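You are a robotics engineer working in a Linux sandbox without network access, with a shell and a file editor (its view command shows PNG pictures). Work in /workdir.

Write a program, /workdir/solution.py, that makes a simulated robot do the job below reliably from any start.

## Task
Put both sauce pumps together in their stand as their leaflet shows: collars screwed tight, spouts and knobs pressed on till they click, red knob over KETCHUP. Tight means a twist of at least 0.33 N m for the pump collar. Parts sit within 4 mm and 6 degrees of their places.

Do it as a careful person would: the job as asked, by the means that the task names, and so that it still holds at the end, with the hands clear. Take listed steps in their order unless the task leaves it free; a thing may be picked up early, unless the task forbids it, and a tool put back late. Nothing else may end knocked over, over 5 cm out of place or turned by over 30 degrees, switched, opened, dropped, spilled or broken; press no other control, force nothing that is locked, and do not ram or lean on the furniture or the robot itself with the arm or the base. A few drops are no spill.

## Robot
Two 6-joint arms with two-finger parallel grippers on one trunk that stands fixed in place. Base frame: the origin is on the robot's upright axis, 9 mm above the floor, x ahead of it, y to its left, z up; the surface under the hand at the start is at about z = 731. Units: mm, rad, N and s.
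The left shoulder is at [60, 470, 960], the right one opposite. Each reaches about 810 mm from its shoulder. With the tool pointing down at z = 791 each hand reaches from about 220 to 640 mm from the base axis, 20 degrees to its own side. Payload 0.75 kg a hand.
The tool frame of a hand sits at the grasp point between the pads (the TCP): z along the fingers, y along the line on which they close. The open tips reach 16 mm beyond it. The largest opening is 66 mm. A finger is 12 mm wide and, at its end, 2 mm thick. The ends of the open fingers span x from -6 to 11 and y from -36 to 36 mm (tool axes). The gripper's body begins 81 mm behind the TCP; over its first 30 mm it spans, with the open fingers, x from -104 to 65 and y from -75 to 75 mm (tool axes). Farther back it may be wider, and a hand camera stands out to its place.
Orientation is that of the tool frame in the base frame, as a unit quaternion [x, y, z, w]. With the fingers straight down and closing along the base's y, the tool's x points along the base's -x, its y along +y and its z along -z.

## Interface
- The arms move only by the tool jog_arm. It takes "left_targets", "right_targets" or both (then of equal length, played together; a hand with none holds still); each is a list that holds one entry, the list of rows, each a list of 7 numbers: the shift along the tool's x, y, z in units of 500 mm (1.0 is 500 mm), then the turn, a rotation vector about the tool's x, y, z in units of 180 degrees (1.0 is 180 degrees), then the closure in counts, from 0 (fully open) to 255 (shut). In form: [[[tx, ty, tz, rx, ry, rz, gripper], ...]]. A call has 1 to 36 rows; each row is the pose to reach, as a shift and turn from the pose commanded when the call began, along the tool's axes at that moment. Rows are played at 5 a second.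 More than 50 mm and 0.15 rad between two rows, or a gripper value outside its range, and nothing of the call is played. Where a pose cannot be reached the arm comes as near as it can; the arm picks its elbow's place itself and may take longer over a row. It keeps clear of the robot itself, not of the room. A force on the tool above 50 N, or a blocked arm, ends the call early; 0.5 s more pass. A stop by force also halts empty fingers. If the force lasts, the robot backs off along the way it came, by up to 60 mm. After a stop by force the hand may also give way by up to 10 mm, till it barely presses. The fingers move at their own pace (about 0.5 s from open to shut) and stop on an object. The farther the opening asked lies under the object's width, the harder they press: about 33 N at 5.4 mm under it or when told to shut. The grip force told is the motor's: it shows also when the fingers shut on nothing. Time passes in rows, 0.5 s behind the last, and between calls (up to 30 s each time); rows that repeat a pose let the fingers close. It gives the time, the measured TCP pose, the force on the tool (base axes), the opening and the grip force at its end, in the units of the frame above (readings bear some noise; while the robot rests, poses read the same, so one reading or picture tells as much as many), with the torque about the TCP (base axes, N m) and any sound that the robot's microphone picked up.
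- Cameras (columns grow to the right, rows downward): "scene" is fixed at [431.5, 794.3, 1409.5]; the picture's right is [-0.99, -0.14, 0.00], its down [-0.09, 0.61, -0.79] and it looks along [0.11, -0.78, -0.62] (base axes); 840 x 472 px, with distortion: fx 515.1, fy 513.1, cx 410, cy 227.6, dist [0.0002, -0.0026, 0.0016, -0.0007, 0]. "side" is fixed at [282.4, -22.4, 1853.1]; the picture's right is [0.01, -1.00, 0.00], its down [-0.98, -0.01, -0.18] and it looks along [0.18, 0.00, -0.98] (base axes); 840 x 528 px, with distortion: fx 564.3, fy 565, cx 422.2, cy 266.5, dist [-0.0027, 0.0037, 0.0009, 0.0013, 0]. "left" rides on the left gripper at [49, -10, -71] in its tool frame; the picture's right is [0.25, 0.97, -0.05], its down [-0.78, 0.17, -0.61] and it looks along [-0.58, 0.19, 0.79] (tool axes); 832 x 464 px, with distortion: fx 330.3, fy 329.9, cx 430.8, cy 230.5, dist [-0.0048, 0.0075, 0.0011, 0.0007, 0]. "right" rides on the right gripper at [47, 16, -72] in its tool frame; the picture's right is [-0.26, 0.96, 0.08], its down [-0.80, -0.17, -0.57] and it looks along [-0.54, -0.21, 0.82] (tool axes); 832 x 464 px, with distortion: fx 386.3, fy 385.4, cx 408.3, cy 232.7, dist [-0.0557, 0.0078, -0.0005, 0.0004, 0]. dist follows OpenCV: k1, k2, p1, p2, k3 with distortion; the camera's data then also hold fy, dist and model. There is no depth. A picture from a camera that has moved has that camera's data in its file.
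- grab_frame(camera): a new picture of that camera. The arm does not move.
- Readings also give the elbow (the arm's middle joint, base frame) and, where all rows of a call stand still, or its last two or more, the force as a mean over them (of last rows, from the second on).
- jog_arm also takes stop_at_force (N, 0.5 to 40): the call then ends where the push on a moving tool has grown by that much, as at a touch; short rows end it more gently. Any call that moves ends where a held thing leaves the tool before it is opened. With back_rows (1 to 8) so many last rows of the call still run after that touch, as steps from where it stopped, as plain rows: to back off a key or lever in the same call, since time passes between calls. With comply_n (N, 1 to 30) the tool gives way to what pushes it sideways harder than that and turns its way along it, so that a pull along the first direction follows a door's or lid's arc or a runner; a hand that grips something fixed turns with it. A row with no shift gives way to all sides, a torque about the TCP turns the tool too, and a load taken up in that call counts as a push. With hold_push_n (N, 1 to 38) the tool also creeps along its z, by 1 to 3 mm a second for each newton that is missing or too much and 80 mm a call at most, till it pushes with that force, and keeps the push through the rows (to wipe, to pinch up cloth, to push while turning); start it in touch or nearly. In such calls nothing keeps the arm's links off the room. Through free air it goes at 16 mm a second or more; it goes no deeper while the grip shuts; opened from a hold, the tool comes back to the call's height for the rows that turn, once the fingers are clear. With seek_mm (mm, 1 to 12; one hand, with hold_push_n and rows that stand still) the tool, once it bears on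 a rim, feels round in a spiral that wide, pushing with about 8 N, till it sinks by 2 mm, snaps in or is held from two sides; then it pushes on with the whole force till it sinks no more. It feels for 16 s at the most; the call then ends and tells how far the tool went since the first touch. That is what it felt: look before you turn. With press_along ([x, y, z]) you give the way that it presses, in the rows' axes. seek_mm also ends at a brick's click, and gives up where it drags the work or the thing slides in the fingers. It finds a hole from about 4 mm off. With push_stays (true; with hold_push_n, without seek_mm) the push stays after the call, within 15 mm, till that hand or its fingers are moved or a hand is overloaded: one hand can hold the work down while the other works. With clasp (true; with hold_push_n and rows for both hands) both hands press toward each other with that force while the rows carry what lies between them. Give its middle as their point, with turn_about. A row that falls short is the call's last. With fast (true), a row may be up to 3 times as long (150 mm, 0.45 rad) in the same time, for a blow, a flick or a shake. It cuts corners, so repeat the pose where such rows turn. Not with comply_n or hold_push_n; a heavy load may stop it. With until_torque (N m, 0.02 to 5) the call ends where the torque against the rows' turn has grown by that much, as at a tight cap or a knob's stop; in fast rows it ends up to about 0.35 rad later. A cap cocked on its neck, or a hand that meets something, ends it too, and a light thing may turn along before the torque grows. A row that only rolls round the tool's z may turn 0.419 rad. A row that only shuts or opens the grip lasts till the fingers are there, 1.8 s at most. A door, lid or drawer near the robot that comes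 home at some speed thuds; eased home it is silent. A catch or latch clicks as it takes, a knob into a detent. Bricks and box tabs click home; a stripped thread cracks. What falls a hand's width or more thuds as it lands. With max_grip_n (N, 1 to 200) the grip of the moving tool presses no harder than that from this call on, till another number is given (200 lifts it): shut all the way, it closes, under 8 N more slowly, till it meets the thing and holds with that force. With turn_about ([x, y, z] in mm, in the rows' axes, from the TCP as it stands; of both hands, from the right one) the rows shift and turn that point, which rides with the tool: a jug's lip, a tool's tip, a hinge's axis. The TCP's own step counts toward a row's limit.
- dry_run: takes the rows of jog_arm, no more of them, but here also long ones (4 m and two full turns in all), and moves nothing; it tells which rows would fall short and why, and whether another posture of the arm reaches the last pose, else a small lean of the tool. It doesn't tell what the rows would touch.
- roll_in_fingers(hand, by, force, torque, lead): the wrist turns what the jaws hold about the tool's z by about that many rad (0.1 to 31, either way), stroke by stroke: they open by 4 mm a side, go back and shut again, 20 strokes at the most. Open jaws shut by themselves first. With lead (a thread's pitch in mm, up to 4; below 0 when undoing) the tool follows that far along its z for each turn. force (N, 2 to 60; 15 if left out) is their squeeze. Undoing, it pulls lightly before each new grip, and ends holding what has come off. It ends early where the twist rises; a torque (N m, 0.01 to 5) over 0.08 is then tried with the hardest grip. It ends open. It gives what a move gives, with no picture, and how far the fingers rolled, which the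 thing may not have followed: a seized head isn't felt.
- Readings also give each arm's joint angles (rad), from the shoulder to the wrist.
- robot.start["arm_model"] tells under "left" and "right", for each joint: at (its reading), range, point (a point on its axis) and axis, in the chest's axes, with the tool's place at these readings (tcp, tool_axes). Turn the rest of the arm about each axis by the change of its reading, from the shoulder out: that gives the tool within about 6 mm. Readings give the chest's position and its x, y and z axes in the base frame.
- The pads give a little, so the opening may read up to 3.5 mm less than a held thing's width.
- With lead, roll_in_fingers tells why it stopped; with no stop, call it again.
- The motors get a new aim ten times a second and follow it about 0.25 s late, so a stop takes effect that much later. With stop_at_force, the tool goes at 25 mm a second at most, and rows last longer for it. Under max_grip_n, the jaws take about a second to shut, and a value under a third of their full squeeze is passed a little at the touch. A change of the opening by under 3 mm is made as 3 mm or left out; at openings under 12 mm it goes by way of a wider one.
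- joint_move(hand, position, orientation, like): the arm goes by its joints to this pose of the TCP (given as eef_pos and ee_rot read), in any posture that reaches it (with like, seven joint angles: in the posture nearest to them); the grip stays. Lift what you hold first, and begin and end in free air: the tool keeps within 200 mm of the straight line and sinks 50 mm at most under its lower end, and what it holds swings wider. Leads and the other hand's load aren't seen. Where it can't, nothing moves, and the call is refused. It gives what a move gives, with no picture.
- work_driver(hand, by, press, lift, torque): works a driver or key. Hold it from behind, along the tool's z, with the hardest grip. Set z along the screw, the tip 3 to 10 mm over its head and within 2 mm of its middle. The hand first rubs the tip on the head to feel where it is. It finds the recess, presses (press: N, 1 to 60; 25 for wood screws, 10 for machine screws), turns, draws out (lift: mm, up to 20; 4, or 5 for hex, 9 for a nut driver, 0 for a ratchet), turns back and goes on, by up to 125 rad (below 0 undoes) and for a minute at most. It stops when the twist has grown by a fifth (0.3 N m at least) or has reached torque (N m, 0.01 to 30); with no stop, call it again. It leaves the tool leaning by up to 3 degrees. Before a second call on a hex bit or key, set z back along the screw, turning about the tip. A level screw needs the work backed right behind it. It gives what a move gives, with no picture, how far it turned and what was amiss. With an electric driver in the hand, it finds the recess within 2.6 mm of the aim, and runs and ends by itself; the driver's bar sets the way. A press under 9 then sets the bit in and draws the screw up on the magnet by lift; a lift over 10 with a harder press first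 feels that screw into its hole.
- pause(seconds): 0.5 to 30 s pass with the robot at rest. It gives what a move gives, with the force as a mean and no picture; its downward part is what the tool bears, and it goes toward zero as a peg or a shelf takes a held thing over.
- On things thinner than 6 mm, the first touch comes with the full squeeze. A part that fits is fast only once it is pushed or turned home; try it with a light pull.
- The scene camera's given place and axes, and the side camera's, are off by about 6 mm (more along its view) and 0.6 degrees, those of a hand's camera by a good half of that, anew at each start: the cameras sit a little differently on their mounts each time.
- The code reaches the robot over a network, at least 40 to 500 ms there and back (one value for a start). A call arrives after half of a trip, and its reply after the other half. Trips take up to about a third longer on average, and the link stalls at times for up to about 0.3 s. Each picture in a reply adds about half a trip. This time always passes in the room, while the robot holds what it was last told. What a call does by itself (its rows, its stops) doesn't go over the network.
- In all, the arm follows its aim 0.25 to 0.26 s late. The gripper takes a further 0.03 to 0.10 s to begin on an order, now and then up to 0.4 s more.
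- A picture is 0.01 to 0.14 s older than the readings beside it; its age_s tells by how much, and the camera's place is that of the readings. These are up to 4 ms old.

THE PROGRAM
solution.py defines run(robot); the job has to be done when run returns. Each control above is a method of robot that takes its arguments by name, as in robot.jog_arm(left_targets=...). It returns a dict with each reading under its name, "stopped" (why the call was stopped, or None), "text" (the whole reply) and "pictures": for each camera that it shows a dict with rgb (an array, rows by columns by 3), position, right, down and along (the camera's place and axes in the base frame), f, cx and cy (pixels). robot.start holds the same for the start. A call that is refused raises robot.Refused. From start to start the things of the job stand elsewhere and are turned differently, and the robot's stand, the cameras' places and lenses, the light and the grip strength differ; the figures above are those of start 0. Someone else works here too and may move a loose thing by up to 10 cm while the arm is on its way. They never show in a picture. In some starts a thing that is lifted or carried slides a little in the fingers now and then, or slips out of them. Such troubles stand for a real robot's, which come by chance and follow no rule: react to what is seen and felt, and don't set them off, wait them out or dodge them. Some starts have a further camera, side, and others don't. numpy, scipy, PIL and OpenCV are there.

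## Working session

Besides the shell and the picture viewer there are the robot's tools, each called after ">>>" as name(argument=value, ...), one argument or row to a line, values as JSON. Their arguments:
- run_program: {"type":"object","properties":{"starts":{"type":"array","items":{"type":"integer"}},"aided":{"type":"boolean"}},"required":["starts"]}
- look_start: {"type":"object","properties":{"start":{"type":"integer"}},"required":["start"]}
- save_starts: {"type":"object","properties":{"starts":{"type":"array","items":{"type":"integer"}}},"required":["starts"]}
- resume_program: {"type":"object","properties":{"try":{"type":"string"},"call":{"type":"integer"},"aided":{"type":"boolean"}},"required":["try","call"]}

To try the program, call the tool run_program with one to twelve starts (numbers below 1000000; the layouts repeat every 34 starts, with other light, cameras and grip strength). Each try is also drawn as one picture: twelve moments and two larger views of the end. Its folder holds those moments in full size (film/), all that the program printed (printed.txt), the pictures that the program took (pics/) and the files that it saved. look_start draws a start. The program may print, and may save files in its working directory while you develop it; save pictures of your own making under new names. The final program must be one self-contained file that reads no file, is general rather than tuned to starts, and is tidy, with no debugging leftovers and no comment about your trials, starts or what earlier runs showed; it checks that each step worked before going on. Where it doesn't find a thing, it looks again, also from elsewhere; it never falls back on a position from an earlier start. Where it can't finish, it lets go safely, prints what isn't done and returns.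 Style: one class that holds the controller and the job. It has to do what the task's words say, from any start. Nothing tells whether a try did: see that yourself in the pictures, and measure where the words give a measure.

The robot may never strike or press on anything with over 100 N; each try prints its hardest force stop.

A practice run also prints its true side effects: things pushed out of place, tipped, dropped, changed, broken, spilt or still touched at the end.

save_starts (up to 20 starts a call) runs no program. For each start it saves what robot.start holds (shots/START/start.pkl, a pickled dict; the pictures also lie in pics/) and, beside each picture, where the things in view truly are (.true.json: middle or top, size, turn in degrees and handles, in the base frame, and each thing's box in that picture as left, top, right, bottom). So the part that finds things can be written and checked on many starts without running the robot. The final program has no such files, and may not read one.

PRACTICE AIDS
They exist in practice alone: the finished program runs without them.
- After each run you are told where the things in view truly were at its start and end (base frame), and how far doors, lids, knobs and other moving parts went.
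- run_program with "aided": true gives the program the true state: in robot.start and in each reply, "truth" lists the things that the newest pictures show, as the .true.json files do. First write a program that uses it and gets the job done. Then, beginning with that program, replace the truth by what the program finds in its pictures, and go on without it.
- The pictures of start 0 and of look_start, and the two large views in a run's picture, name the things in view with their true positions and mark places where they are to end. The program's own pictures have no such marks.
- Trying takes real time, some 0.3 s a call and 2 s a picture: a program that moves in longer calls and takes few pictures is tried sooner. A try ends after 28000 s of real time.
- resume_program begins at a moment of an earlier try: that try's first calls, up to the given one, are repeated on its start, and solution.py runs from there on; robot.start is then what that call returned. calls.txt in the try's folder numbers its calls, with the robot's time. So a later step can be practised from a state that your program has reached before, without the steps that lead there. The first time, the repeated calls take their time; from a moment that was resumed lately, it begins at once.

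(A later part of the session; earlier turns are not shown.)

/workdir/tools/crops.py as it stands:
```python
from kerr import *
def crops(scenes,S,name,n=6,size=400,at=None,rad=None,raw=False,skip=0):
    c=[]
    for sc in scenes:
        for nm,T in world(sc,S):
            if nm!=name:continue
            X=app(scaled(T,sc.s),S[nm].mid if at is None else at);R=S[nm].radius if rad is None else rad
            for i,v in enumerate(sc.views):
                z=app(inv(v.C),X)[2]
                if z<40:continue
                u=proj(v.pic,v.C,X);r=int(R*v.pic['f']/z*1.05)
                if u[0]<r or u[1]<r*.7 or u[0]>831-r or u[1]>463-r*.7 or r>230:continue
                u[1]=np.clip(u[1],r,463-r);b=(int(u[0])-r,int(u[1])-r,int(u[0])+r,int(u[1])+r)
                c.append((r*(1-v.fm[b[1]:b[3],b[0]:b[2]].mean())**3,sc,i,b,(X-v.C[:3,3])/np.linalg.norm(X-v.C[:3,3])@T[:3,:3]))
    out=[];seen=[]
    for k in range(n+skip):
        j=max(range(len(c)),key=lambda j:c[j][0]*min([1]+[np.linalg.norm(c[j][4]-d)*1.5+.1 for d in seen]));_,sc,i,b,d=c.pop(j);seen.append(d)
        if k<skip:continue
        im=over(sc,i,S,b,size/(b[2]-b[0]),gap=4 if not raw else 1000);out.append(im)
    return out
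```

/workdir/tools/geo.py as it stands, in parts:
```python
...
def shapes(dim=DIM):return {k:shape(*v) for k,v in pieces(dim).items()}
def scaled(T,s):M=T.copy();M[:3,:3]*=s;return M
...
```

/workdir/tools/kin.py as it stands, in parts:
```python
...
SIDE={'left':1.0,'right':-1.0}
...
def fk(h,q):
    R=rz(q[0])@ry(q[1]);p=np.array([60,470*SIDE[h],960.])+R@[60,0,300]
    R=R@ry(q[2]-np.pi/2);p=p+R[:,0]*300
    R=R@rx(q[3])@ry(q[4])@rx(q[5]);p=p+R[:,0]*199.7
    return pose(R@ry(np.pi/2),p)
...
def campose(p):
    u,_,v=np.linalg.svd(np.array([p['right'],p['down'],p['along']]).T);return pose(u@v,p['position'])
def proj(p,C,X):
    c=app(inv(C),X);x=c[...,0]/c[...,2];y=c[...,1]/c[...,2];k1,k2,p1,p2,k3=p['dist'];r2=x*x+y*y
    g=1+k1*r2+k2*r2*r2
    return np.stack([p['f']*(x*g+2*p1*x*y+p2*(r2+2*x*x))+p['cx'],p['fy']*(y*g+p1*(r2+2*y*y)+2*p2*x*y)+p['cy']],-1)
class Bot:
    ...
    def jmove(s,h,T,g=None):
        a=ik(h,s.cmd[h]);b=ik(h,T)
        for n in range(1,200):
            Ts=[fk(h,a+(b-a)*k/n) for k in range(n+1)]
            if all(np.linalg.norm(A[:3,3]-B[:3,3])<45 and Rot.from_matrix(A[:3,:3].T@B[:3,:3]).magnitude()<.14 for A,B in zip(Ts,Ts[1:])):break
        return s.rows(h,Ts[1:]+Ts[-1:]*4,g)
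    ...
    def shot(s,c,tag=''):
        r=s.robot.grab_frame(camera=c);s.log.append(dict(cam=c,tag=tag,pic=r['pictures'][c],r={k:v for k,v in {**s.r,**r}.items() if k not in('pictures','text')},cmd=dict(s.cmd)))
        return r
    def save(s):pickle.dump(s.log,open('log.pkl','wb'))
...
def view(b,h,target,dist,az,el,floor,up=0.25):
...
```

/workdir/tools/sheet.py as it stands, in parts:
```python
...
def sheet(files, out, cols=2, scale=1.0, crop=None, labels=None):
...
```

View /workdir/v/a.png

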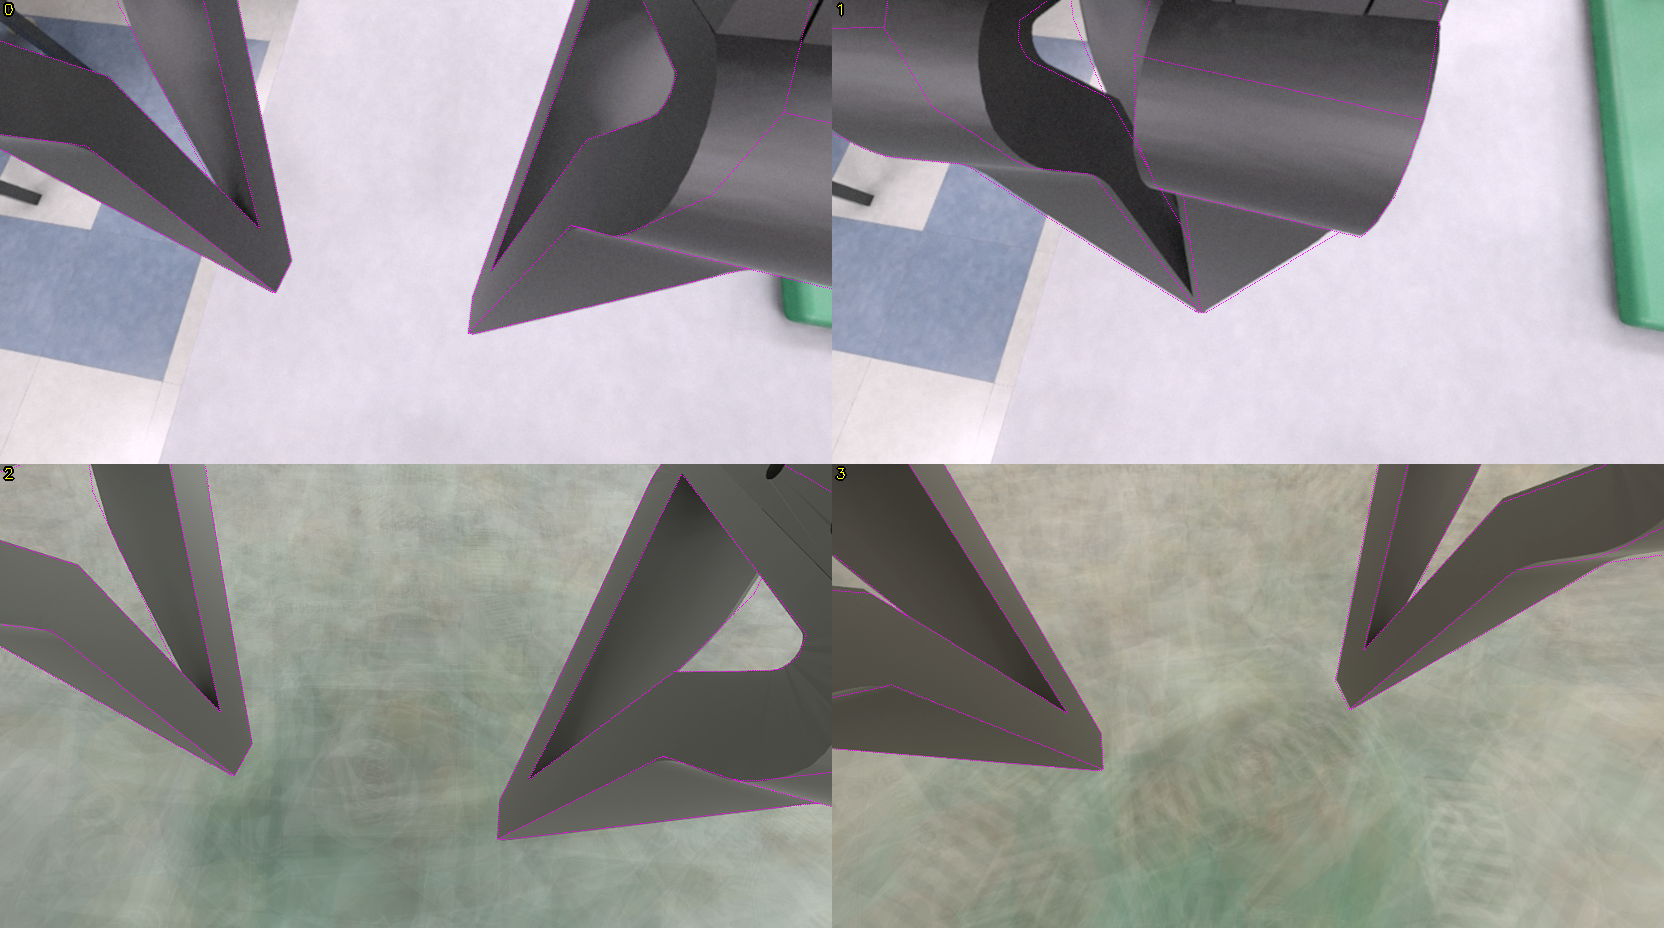

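```bash
cd /workdir && ls runs/007_start6/ runs/007_start6/pics | head -80 | tr '\n' ' '; cat > /tmp/a.py <<'EOF'
import sys; sys.path.insert(0,'tools')
from crops import *
import glob
fs=sorted(glob.glob('runs/007_start6/pics/*right.png'));print(len(fs))
sheet([cv2.imread(f)[::-1,::-1][150:464,270:600] for f in fs],'v/a.png',7,.72)
scenes,dim=pickle.load(open('v/scenes6.pkl','rb'));S=shapes(dim)
sheet(crops(scenes,S,'spring',4,410)+crops(scenes,S,'grate',2,410,(0,70,8),35)+crops(scenes,S,'pan',2,410,(0,75,8),38),'v/b.png',4)
EOF
python /tmp/a.py
```

```text
runs/007_start6/: calls.txt film film.png pics printed.txt solution.py  runs/007_start6/pics: 000_left.json 000_left.png 000_right.json 000_right.png 000_scene.json 000_scene.png 000_side.json 000_side.png 005_right.json 005_right.png 007_right.json 007_right.png 010_right.json 010_right.png 012_right.json 012_right.png 014_right.json 014_right.png 017_right.json 017_right.png 019_right.json 019_right.png 022_right.json 022_right.png 024_right.json 024_right.png 026_right.json 026_right.png 029_right.json 029_right.png 031_right.json 031_right.png 033_right.json 033_right.png 036_right.json 036_right.png 040_right.json 040_right.png 045_right.json 045_right.png 050_right.json 050_right.png 052_left.json 052_left.png 056_right.json 056_right.png 061_right.json 061_right.png 066_right.json 066_right.png 068_left.json 068_left.png 072_right.json 072_right.png 077_right.json 077_right.png 082_right.json 082_right.png 084_left.json 084_left.png 089_left.json 089_left.png 091_left.json 091_left.png 094_left.json 094_left.png 097_right.json 097_right.png 101_right.json 101_right.png 105_right.json 36
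```

View /workdir/v/a.png

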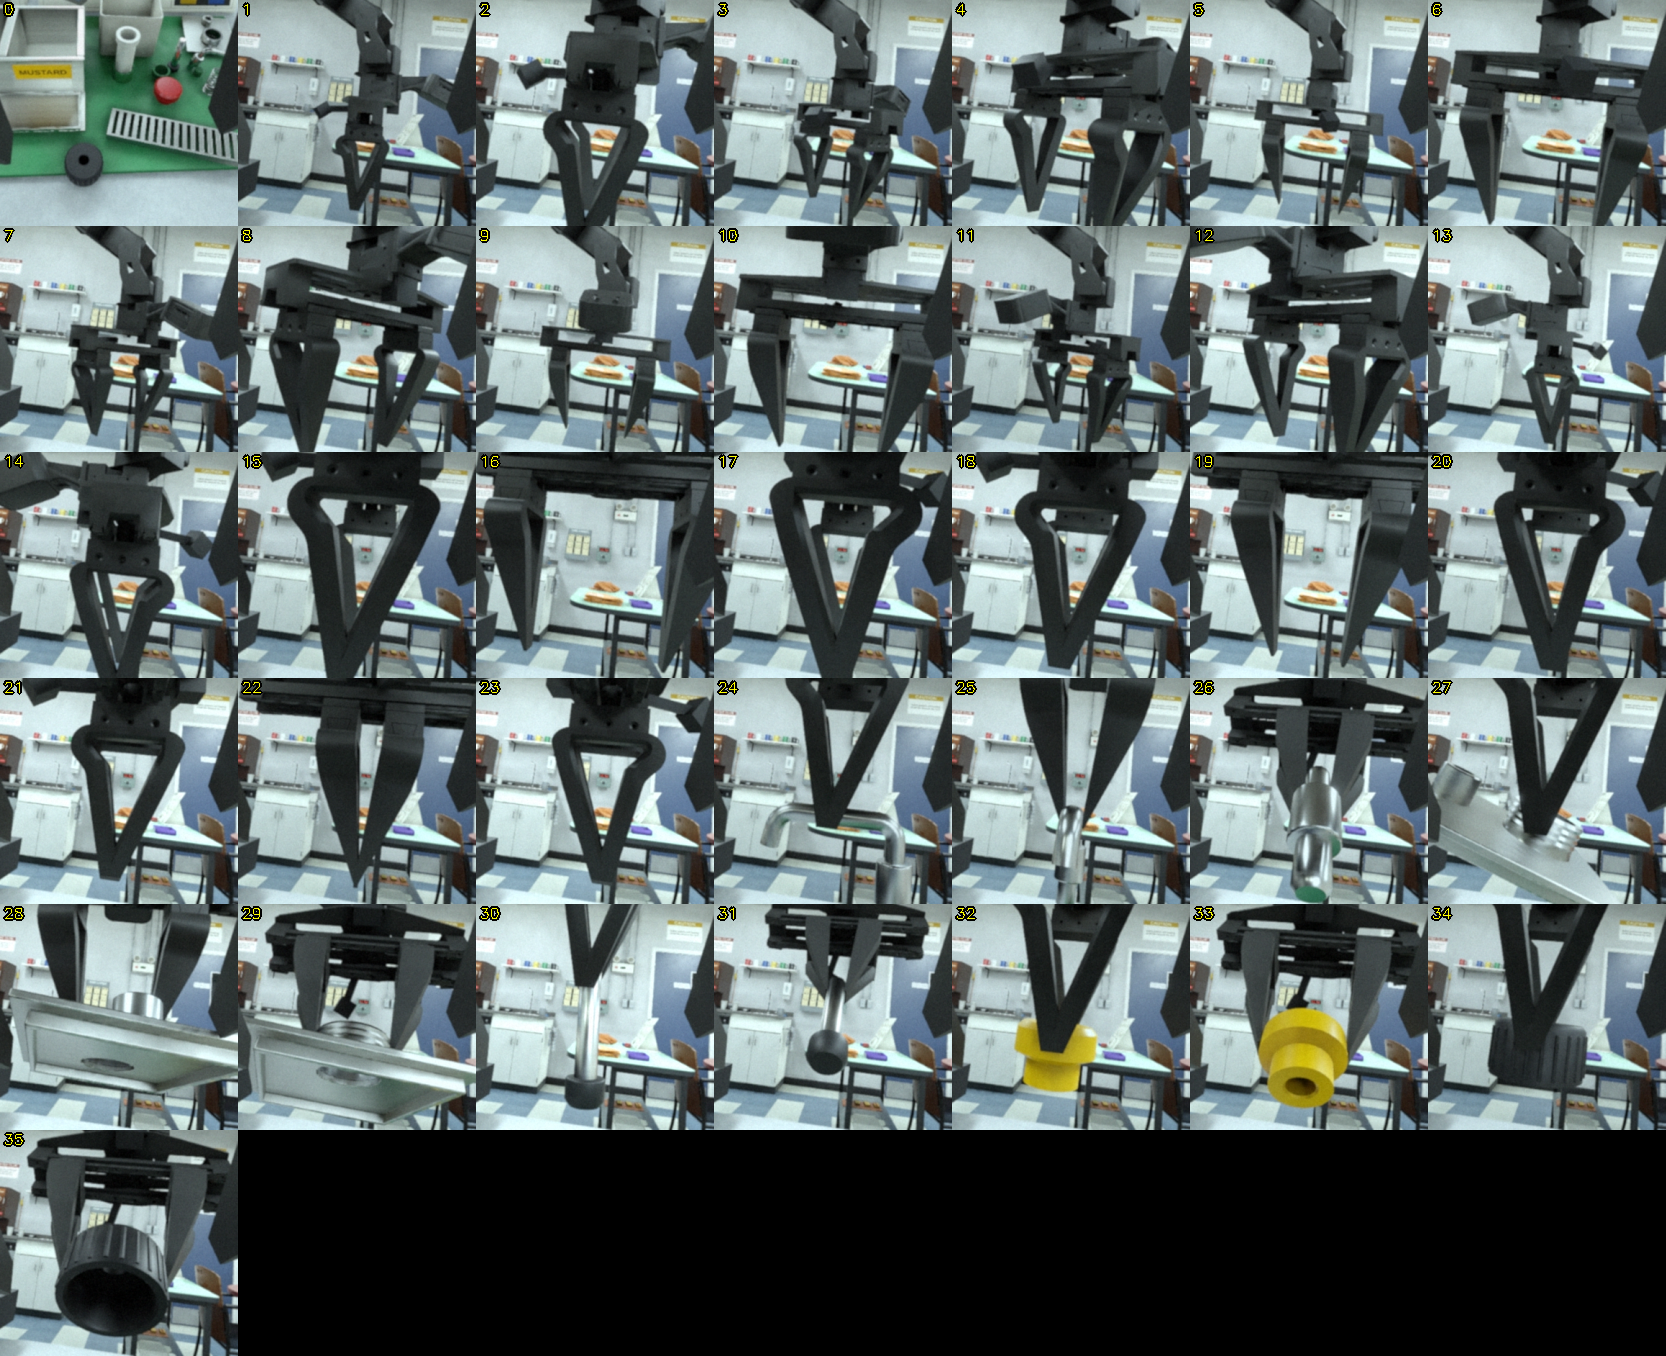

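View /workdir/v/b.png

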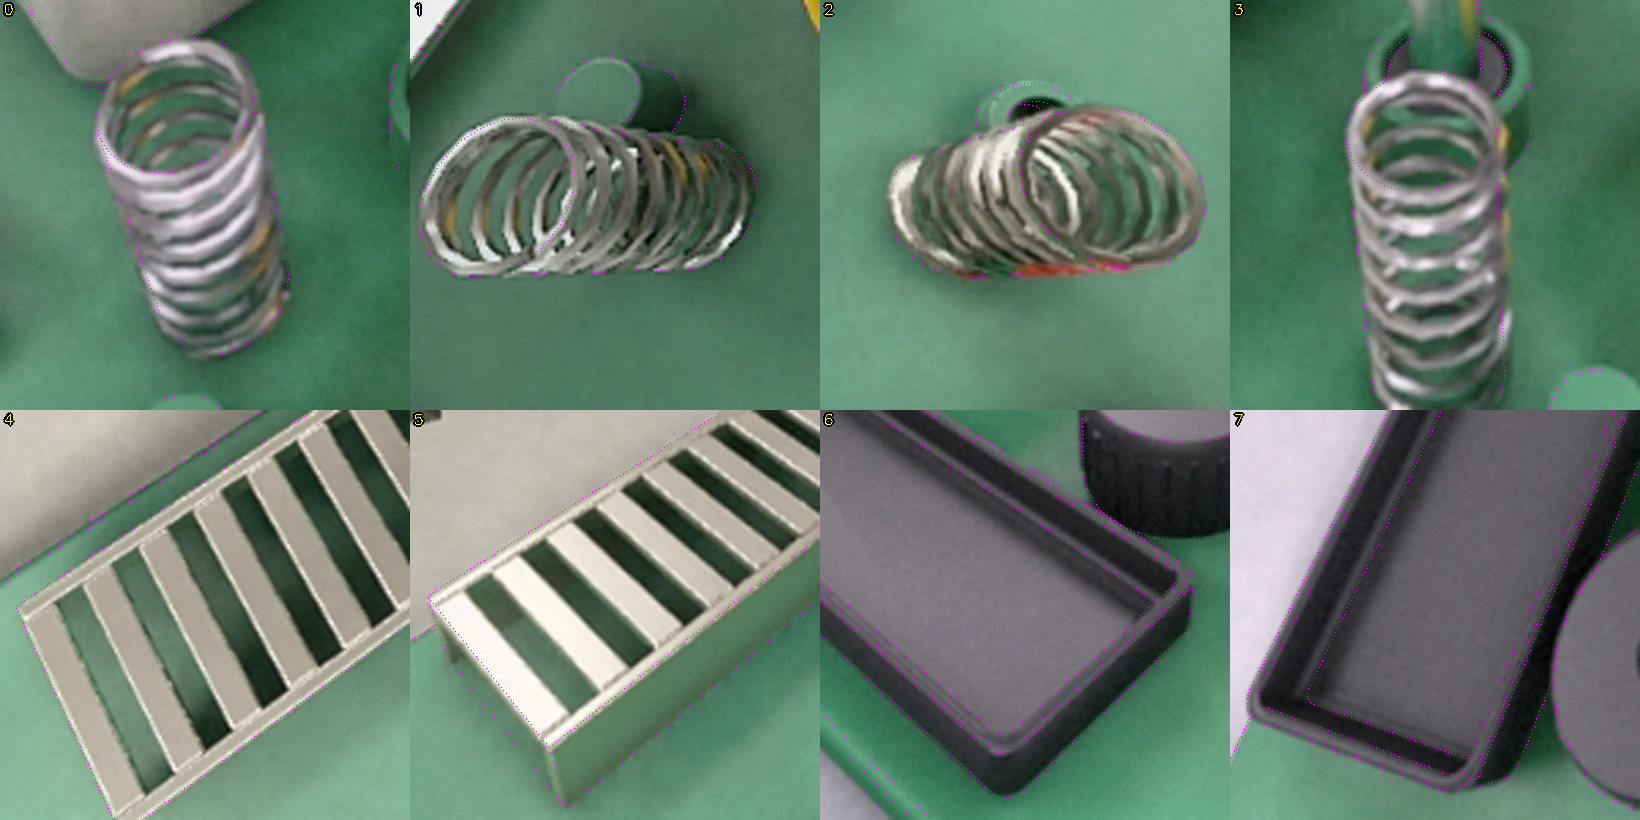

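```bash
cd /workdir && cat > solution.py <<'EOF'
import sys;sys.path.insert(0,'/workdir/tools')
from kin import *
def run(robot):
    b=Bot(robot);print(len(BLOB))
    for h in SIDE:
        s=SIDE[h]
        for q0 in(0,.9,1.9):
            for q4 in(1.55,.8,.12):
                for q5 in((-1.2,0,1.2) if q4!=.8 else (1.2,0,-1.2)):
                    b.jmove(h,fk(h,[s*q0,-.3,1.55 if q4>.5 else 1.1,0,q4,q5]));b.shot(h,'room')
        b.jmove(h,fk(h,[0,-.3,1.55,0,1.2,0]))
        for y in(330,200,70):
            for z,el in((1000,.5),(900,.6),(820,.8)):
                T=view(b,h,(800,s*y,z),260,0,el,900,-.3)
                if T is not None:b.jmove(h,T);b.shot(h,'leaf')
        b.jmove(h,fk(h,[s*.5,-.3,1.55,0,1.2,0]))
    b.shot('scene');b.shot('side')
    b.save()
EOF
python - <<'EOF'
import base64,os
s=base64.b85encode(os.urandom(480000)).decode()
open('/workdir/solution.py','a').write('BLOB = """\n'+'\n'.join(s[i:i+116] for i in range(0,len(s),116))+'\n"""\n')
EOF
ls -la solution.py
```

```text
-rw-r--r-- 1 agent agent 605917 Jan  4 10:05 solution.py
```

>>> run_program(
  starts=[10,17,23],
  aided=true,
)

```text
start 10: the program ran to its end; ended at 277 s after 146 calls; force stops 0; side effects: none; picture: runs/010_start10/film.png
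truly, at the start (base frame, mm): drip pan middle [467.0, 265.0, 762.0], turned 88.0 degrees; drip grate middle [435.0, -100.0, 758.0], turned -98.0 degrees; pump barrel middle [551.0, 242.0, 801.0], turned -124.0 degrees; valve ball middle [608.0, 151.0, 763.0], turned -49.0 degrees; pump spring middle [442.0, 43.0, 779.0], turned -5.0 degrees; pump plunger middle [634.0, 387.0, 791.0], turned 148.0 degrees; sauce jar middle [673.0, 186.0, 800.0], turned 107.0 degrees; pump lid middle [662.0, 314.0, 767.0], turned 97.0 degrees; pump barrel middle [484.0, -212.0, 801.0], turned 33.0 degrees; valve ball middle [496.0, -133.0, 763.0], turned -90.0 degrees; pump spring middle [441.0, -342.0, 779.0], turned 94.0 degrees; pump plunger middle [580.0, -201.0, 791.0], turned 9.0 degrees; sauce jar middle [684.0, -183.0, 800.0], turned 104.0 degrees; pump lid middle [681.0, -305.0, 767.0], turned -99.0 degrees; pump collar middle [541.0, 175.0, 768.0], turned 154.0 degrees; pump spout middle [456.0, 378.0, 759.0], turned -50.0 degrees
truly, at the end (base frame, mm): drip pan middle [467.0, 265.0, 762.0], turned 88.0 degrees; drip grate middle [435.0, -100.0, 758.0], turned -98.0 degrees; pump barrel middle [551.0, 242.0, 801.0], turned -124.0 degrees; valve ball middle [608.0, 151.0, 763.0], turned -49.0 degrees; pump spring middle [442.0, 43.0, 779.0], turned -5.0 degrees; pump plunger middle [634.0, 387.0, 791.0], turned 148.0 degrees; sauce jar middle [673.0, 186.0, 800.0], turned 107.0 degrees; pump lid middle [662.0, 314.0, 767.0], turned 97.0 degrees; pump barrel middle [484.0, -212.0, 801.0], turned 33.0 degrees; valve ball middle [496.0, -133.0, 763.0], turned -90.0 degrees; pump spring middle [441.0, -342.0, 779.0], turned 94.0 degrees; pump plunger middle [580.0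, -201.0, 791.0], turned 9.0 degrees; sauce jar middle [684.0, -183.0, 800.0], turned 104.0 degrees; pump lid middle [681.0, -305.0, 767.0], turned -99.0 degrees; pump collar middle [541.0, 175.0, 768.0], turned 154.0 degrees; pump spout middle [456.0, 378.0, 759.0], turned -50.0 degrees
605174

start 17: the program ran to its end; ended at 248 s after 142 calls; force stops 0; side effects: none; picture: runs/010_start17/film.png
truly, at the start (base frame, mm): drip pan middle [453.0, 176.0, 760.0], turned 91.0 degrees; drip grate middle [465.0, -318.0, 761.0], turned 91.0 degrees; pump barrel middle [571.0, 95.0, 798.0], turned 151.0 degrees; valve ball middle [510.0, 233.0, 765.0], turned -89.0 degrees; pump spring middle [549.0, 215.0, 777.0], turned 24.0 degrees; pump plunger middle [433.0, 61.0, 788.0], turned -4.0 degrees; sauce jar middle [668.0, 114.0, 797.0], turned 97.0 degrees; pump lid middle [645.0, 255.0, 765.0], turned -78.0 degrees; pump barrel middle [578.0, -231.0, 798.0], turned 17.0 degrees; valve ball middle [509.0, -374.0, 761.0], turned 106.0 degrees; pump spring middle [596.0, -327.0, 777.0], turned -2.0 degrees; pump plunger middle [438.0, -202.0, 788.0], turned -39.0 degrees; sauce jar middle [663.0, -264.0, 797.0], turned 18.0 degrees; pump lid middle [664.0, -394.0, 765.0], turned 84.0 degrees; pump collar middle [513.0, 91.0, 766.0], turned -146.0 degrees; pump spout middle [505.0, 304.0, 759.0], turned 106.0 degrees
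truly, at the end (base frame, mm): drip pan middle [453.0, 176.0, 760.0], turned 91.0 degrees; drip grate middle [465.0, -318.0, 761.0], turned 91.0 degrees; pump barrel middle [571.0, 95.0, 798.0], turned 151.0 degrees; valve ball middle [510.0, 233.0, 765.0], turned -89.0 degrees; pump spring middle [549.0, 215.0, 777.0], turned 24.0 degrees; pump plunger middle [433.0, 61.0, 788.0], turned -4.0 degrees; sauce jar middle [668.0, 114.0, 797.0], turned 97.0 degrees; pump lid middle [645.0, 255.0, 765.0], turned -78.0 degrees; pump barrel middle [578.0, -231.0, 798.0], turned 17.0 degrees; valve ball middle [509.0, -374.0, 761.0], turned 106.0 degrees; pump spring middle [596.0, -327.0, 777.0], turned -2.0 degrees; pump plunger middle [438.0, -202.0, 788.0], turned -39.0 degrees; sauce jar middle [663.0, -264.0, 797.0], turned 18.0 degrees; pump lid middle [664.0, -394.0, 765.0], turned 84.0 degrees; pump collar middle [513.0, 91.0, 766.0], turned -146.0 degrees; pump spout middle [505.0, 304.0, 759.0], turned 106.0 degrees
605174

start 23: the program ran to its end; ended at 279 s after 142 calls; force stops 0; side effects: none; picture: runs/010_start23/film.png
truly, at the start (base frame, mm): drip pan middle [428.0, 220.0, 751.0], turned -99.0 degrees; drip grate middle [366.0, -328.0, 752.0], turned -34.0 degrees; pump barrel middle [541.0, 143.0, 790.0], turned 23.0 degrees; valve ball middle [485.0, 276.0, 752.0], turned 108.0 degrees; pump spring middle [557.0, 236.0, 768.0], turned 38.0 degrees; pump plunger middle [477.0, 137.0, 779.0], turned 8.0 degrees; sauce jar middle [635.0, 155.0, 788.0], turned -75.0 degrees; pump lid middle [638.0, 305.0, 757.0], turned 105.0 degrees; pump barrel middle [517.0, -185.0, 790.0], turned -175.0 degrees; valve ball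 middle [472.0, -293.0, 752.0], turned 51.0 degrees; pump spring middle [441.0, -273.0, 768.0], turned -159.0 degrees; pump plunger middle [512.0, -246.0, 779.0], turned -90.0 degrees; sauce jar middle [612.0, -229.0, 788.0], turned 79.0 degrees; pump lid middle [600.0, -347.0, 757.0], turned -165.0 degrees; pump collar middle [377.0, 67.0, 755.0], turned 52.0 degrees; pump spout middle [544.0, 327.0, 751.0], turned -106.0 degrees
truly, at the end (base frame, mm): drip pan middle [428.0, 220.0, 751.0], turned -99.0 degrees; drip grate middle [366.0, -328.0, 752.0], turned -34.0 degrees; pump barrel middle [541.0, 143.0, 790.0], turned 23.0 degrees; valve ball middle [485.0, 276.0, 752.0], turned 108.0 degrees; pump spring middle [557.0, 236.0, 768.0], turned 38.0 degrees; pump plunger middle [477.0, 137.0, 779.0], turned 8.0 degrees; sauce jar middle [635.0, 155.0, 788.0], turned -75.0 degrees; pump lid middle [638.0, 305.0, 757.0], turned 105.0 degrees; pump barrel middle [517.0, -185.0, 790.0], turned -175.0 degrees; valve ball middle [472.0, -293.0, 752.0], turned 51.0 degrees; pump spring middle [441.0, -273.0, 768.0], turned -159.0 degrees; pump plunger middle [512.0, -246.0, 779.0], turned -90.0 degrees; sauce jar middle [612.0, -229.0, 788.0], turned 79.0 degrees; pump lid middle [600.0, -347.0, 757.0], turned -165.0 degrees; pump collar middle [377.0, 67.0, 755.0], turned 52.0 degrees; pump spout middle [544.0, 327.0, 751.0], turned -106.0 degrees
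605174
```

```bash
cd /workdir && mkdir -p data src && cat > tools/pano.py <<'EOF'
import sys; sys.path.insert(0,'tools')
from crops import *
out=[];leaf=[]
az,el=np.meshgrid((np.arange(2048)+.5)/2048*2*np.pi-np.pi,np.pi/2-(np.arange(1024)+.5)/1024*np.pi);D=np.stack([np.cos(el)*np.cos(az),np.cos(el)*np.sin(az),np.sin(el)],-1)
for st in(10,17,23):
    L=pickle.load(open(f'runs/010_start{st}/log.pkl','rb'))
    for h in SIDE:
        E=[e for e in L if e['cam']==h];fm=np.percentile([e['pic']['rgb'].max(2) for e in E],75,axis=0)<105;fm=cv2.dilate(fm.astype('u1'),np.ones((9,9)))>0
        acc=0;ws=1e-20;w0=cv2.distanceTransform(np.pad(~fm,1).astype('u1'),2,3)[1:-1,1:-1]
        for e in E:
            if e['tag']=='leaf':leaf.append(e['pic']['rgb'][::-1,::-1,::-1]);continue
            C=campose(e['pic']);uv=proj(e['pic'],C,D*1000+C[:3,3]).astype('f');w=(cv2.remap(w0,uv,None,1)*(D@C[:3,2]>.5)).astype('d')**12
            acc=acc+cv2.remap(e['pic']['rgb'],uv,None,2)*w[...,None];ws=ws+w
        out.append((acc/ws[...,None]).astype('u1'))
np.save('data/pano_raw.npy',out);sheet([o[...,::-1] for o in out],'v/a.png',2,.4);sheet(leaf[:24],'v/b.png',6,.33);print(len(leaf))
EOF
python tools/pano.py
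```

```text
44/workdir/tools/pano.py:12: RuntimeWarning: overflow encountered in cast
  C=campose(e['pic']);uv=proj(e['pic'],C,D*1000+C[:3,3]).astype('f');w=(cv2.remap(w0,uv,None,1)*(D@C[:3,2]>.5)).astype('d')**12
```

View /workdir/v/a.png

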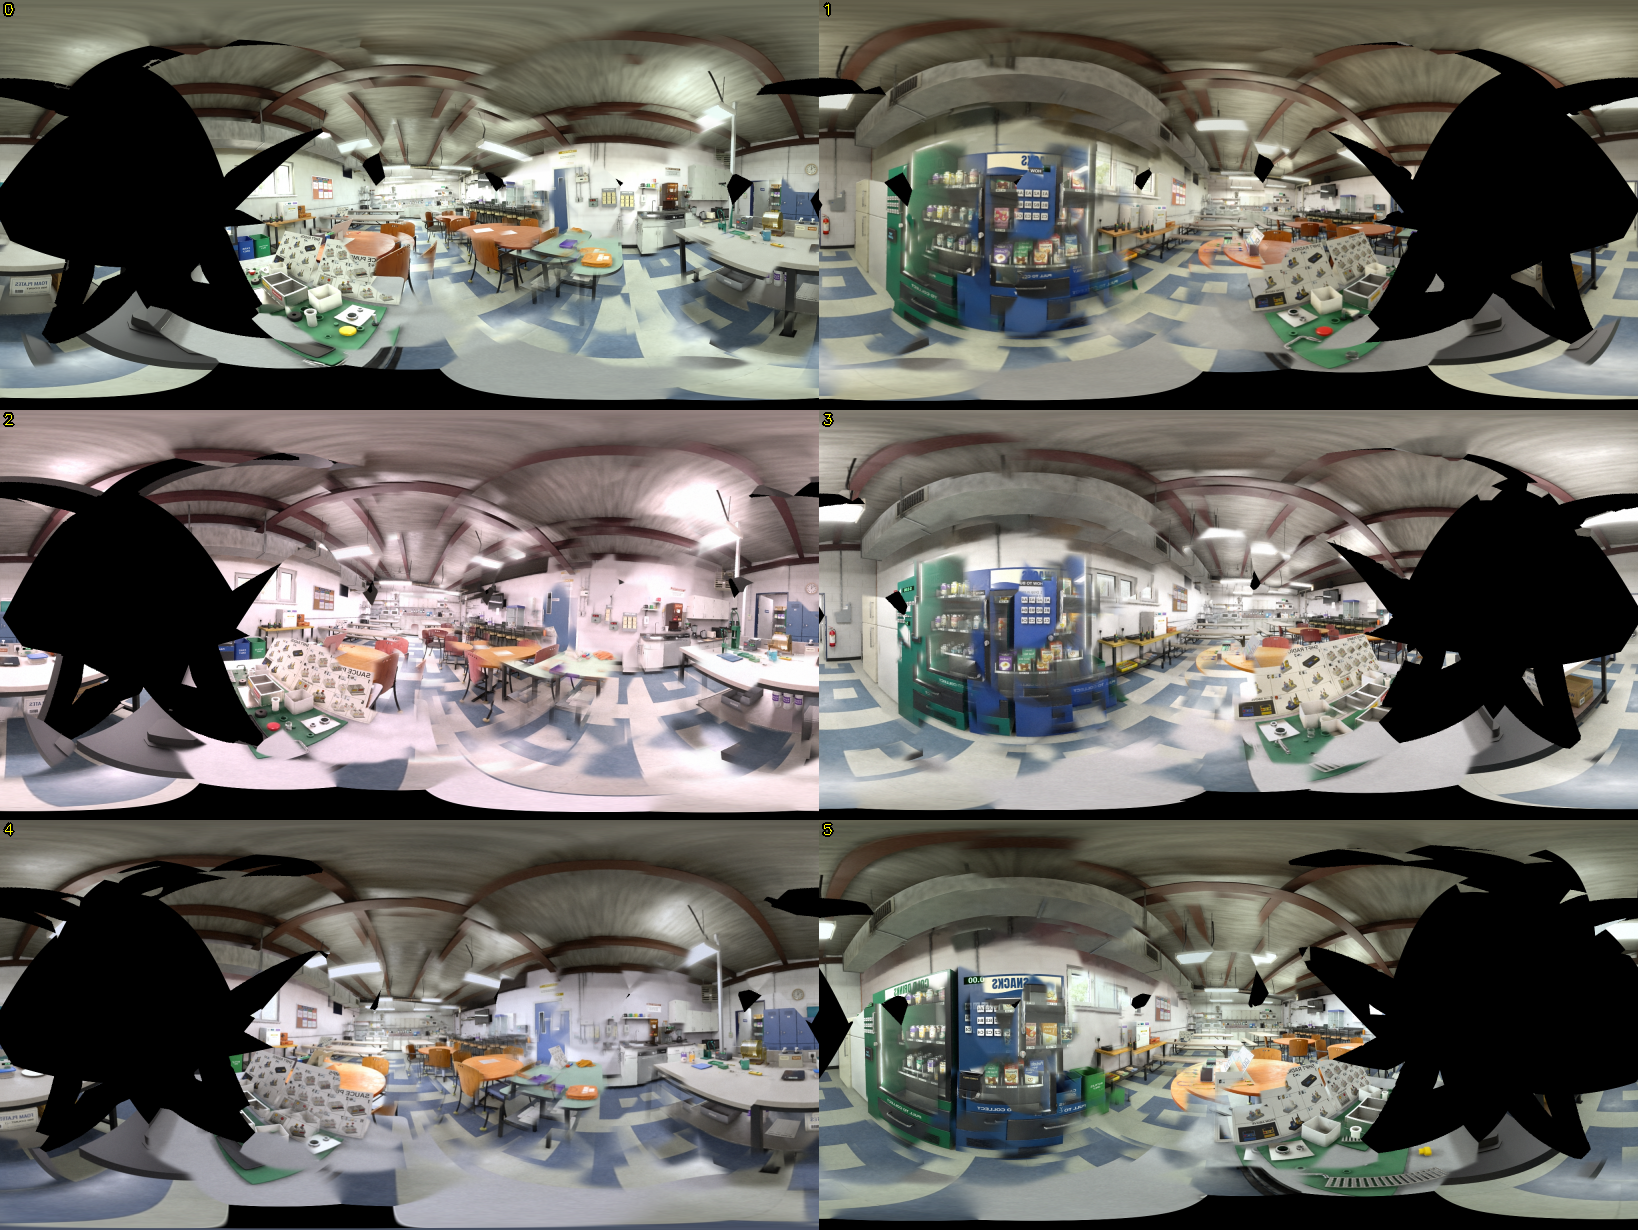

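View /workdir/v/b.png

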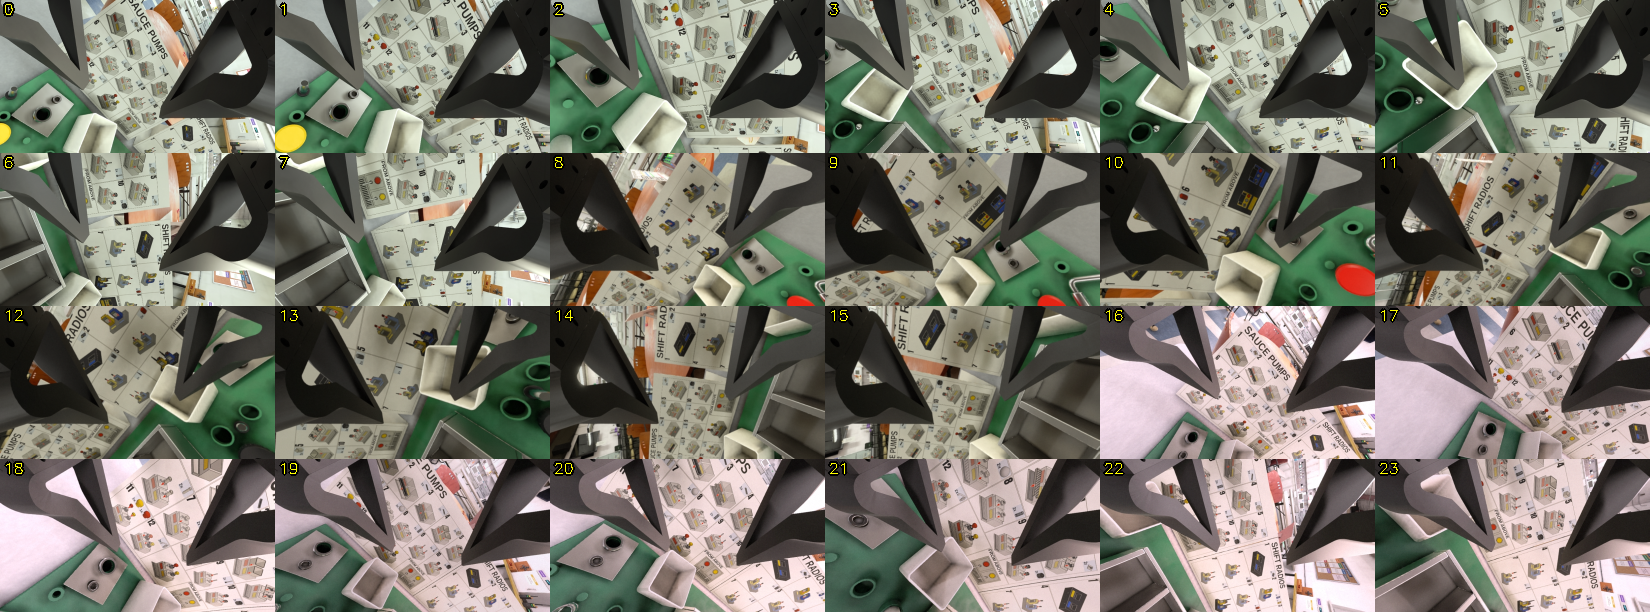

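```bash
cd /workdir && cat > tools/leaf.py <<'EOF'
import sys; sys.path.insert(0,'tools')
from crops import *
scenes,dim=pickle.load(open('v/scenes6.pkl','rb'));S=shapes(dim);sift=cv2.SIFT_create();bf=cv2.BFMatcher()
def und(p,u):return cv2.undistortPoints(np.array(u,'f')[None],np.array([[p['f'],0,p['cx']],[0,p['fy'],p['cy']],[0,0,1]]),np.array(p['dist']))[:,0]
rng=np.random.default_rng(0)
for sc in scenes:
    K=[sift.detectAndCompute(v.pic['rgb'],(~v.fm).astype('u1')) for v in sc.views];P=[]
    for i in range(len(K)):
        for j in range(i):
            a,b=sc.views[i],sc.views[j]
            if a.hand!=b.hand or np.linalg.norm(a.C[:3,3]-b.C[:3,3])<50 or min(len(K[i][0]),len(K[j][0]))<60:continue
            m=[x for x,y in bf.knnMatch(K[i][1],K[j][1],k=2) if x.distance<.65*y.distance]
            if len(m)<8:continue
            u=und(a.pic,[K[i][0][x.queryIdx].pt for x in m]);w=und(b.pic,[K[j][0][x.trainIdx].pt for x in m])
            X=cv2.triangulatePoints(inv(a.C)[:3],inv(b.C)[:3],u.T,w.T).T;X=X[:,:3]/X[:,3:];c=app(inv(a.C),X);P+=list(app(inv(sc.B),X[np.linalg.norm(c[:,:2]/c[:,2:]-u,axis=1)<.003])/sc.s)
    P=np.array(P);P=P[(P[:,0]>140)&(P[:,0]<400)&(P[:,2]>0)];sc.pl={}
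    for sg in(1,-1):
        Q=P[P[:,1]*sg>0];A=np.c_[Q[:,1:],np.ones(len(Q))]
        best=max((np.abs(A@np.linalg.lstsq(A[k],Q[k,0])[0]-Q[:,0])<2 for k in rng.integers(len(Q),size=(300,3))),key=np.sum)
        c=np.linalg.lstsq(A[best],Q[best,0])[0];print(sc.start,sg,c.round(3),best.sum(),len(Q),Q[best].min(0).round(),Q[best].max(0).round());sc.pl[sg]=c
sc=scenes[0];out=[]
ims=[(v.pic['rgb'],v.fm) for s in scenes for v in s.views]
for st in(10,17,23):
    L=pickle.load(open(f'runs/010_start{st}/log.pkl','rb'))
    for h in SIDE:
        E=[e for e in L if e['cam']==h];fm=np.percentile([e['pic']['rgb'].max(2) for e in E],75,axis=0)<105;fm=cv2.dilate(fm.astype('u1'),np.ones((9,9)))>0
        ims+=[(e['pic']['rgb'],fm) for e in E]
K=[sift.detectAndCompute(a,(~m).astype('u1')) for a,m in ims]
for sg in(1,-1):
    y,t=np.meshgrid(np.linspace(520,-40,1232) if sg>0 else np.linspace(40,-520,1232),np.linspace(390,-30,924));c=sc.pl[sg];z=t/np.hypot(1,c[1])
    X=app(scaled(sc.B,sc.s),np.stack([c[0]*y+c[1]*z+c[2],y,z],-1));acc=0;ws=1e-30
    for v in sc.views:
        uv=proj(v.pic,v.C,X).clip(-9,9999).astype('f');d=X-v.C[:3,3];n=np.linalg.norm(d,axis=2);w=cv2.remap((~v.fm).astype('f'),uv,None,0)*(d@v.C[:3,2]/n>.55)*(100/n)**12;acc=acc+cv2.remap(v.pic['rgb'],uv,None,2)*w[...,None];ws=ws+w
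    ref=(acc/ws[...,None]).astype('u1')
    for it in range(3):
        k0,d0=sift.detectAndCompute(ref,None);st=[];sw=[]
        for (a,fm),(k,d) in zip(ims,K):
            if len(k)<50:continue
            m=[x for x,y in bf.knnMatch(d,d0,k=2) if x.distance<.75*y.distance]
            if len(m)<30:continue
            u=np.float32([k[x.queryIdx].pt for x in m]);H,ok=cv2.findHomography(u,np.float32([k0[x.trainIdx].pt for x in m]),cv2.RANSAC,3)
            if H is None or ok.sum()<30:continue
            hull=cv2.fillConvexPoly(np.zeros(fm.shape,'u1'),cv2.convexHull(u[ok[:,0]>0].astype('i')),1)*~fm
            paper=np.percentile(a[hull>0],70,axis=0);w=np.exp(-cv2.distanceTransform(1-hull,2,3)/20)*~fm/abs(np.linalg.det(H/(H[2]@np.r_[u[ok[:,0]>0].mean(0),1])))
            st.append(cv2.warpPerspective((a*([205,205,195]/paper)).clip(0,255).astype('u1'),H,(1232,924),flags=2));sw.append(cv2.warpPerspective(w.astype('f'),H,(1232,924),flags=0))
        sw=np.array(sw);o=np.argsort(-sw,0)[:3];T=np.take_along_axis(np.array(st),o[...,None],0);w=np.take_along_axis(sw,o,0);ref=np.where((w[2]>w[0]*.05)[...,None],np.median(T,0),T[0]).astype('u1')
    out.append(ref)
np.save('data/leaf_raw.npy',out);sheet([o[...,::-1] for o in out],'v/a.png',2,.75)
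EOF
time python tools/leaf.py
```

```text
6 1 [-3.00000e-03  5.69000e-01  1.64393e+02] 2183 3740 [165.  12.   2.] [301. 443. 244.]
6 -1 [4.00000e-03 5.51000e-01 1.66342e+02] 224 720 [ 167. -429.    4.] [306. -25. 252.]
3 1 [4.00000e-03 5.81000e-01 1.72896e+02] 1349 2841 [177.  40.   4.] [309. 469. 232.]
3 -1 [-2.0000e-03  5.7200e-01  1.7559e+02] 657 1371 [ 176. -441.    3.] [324. -27. 258.]
real	1m27.042s
user	2m2.474s
sys	0m8.620s
```

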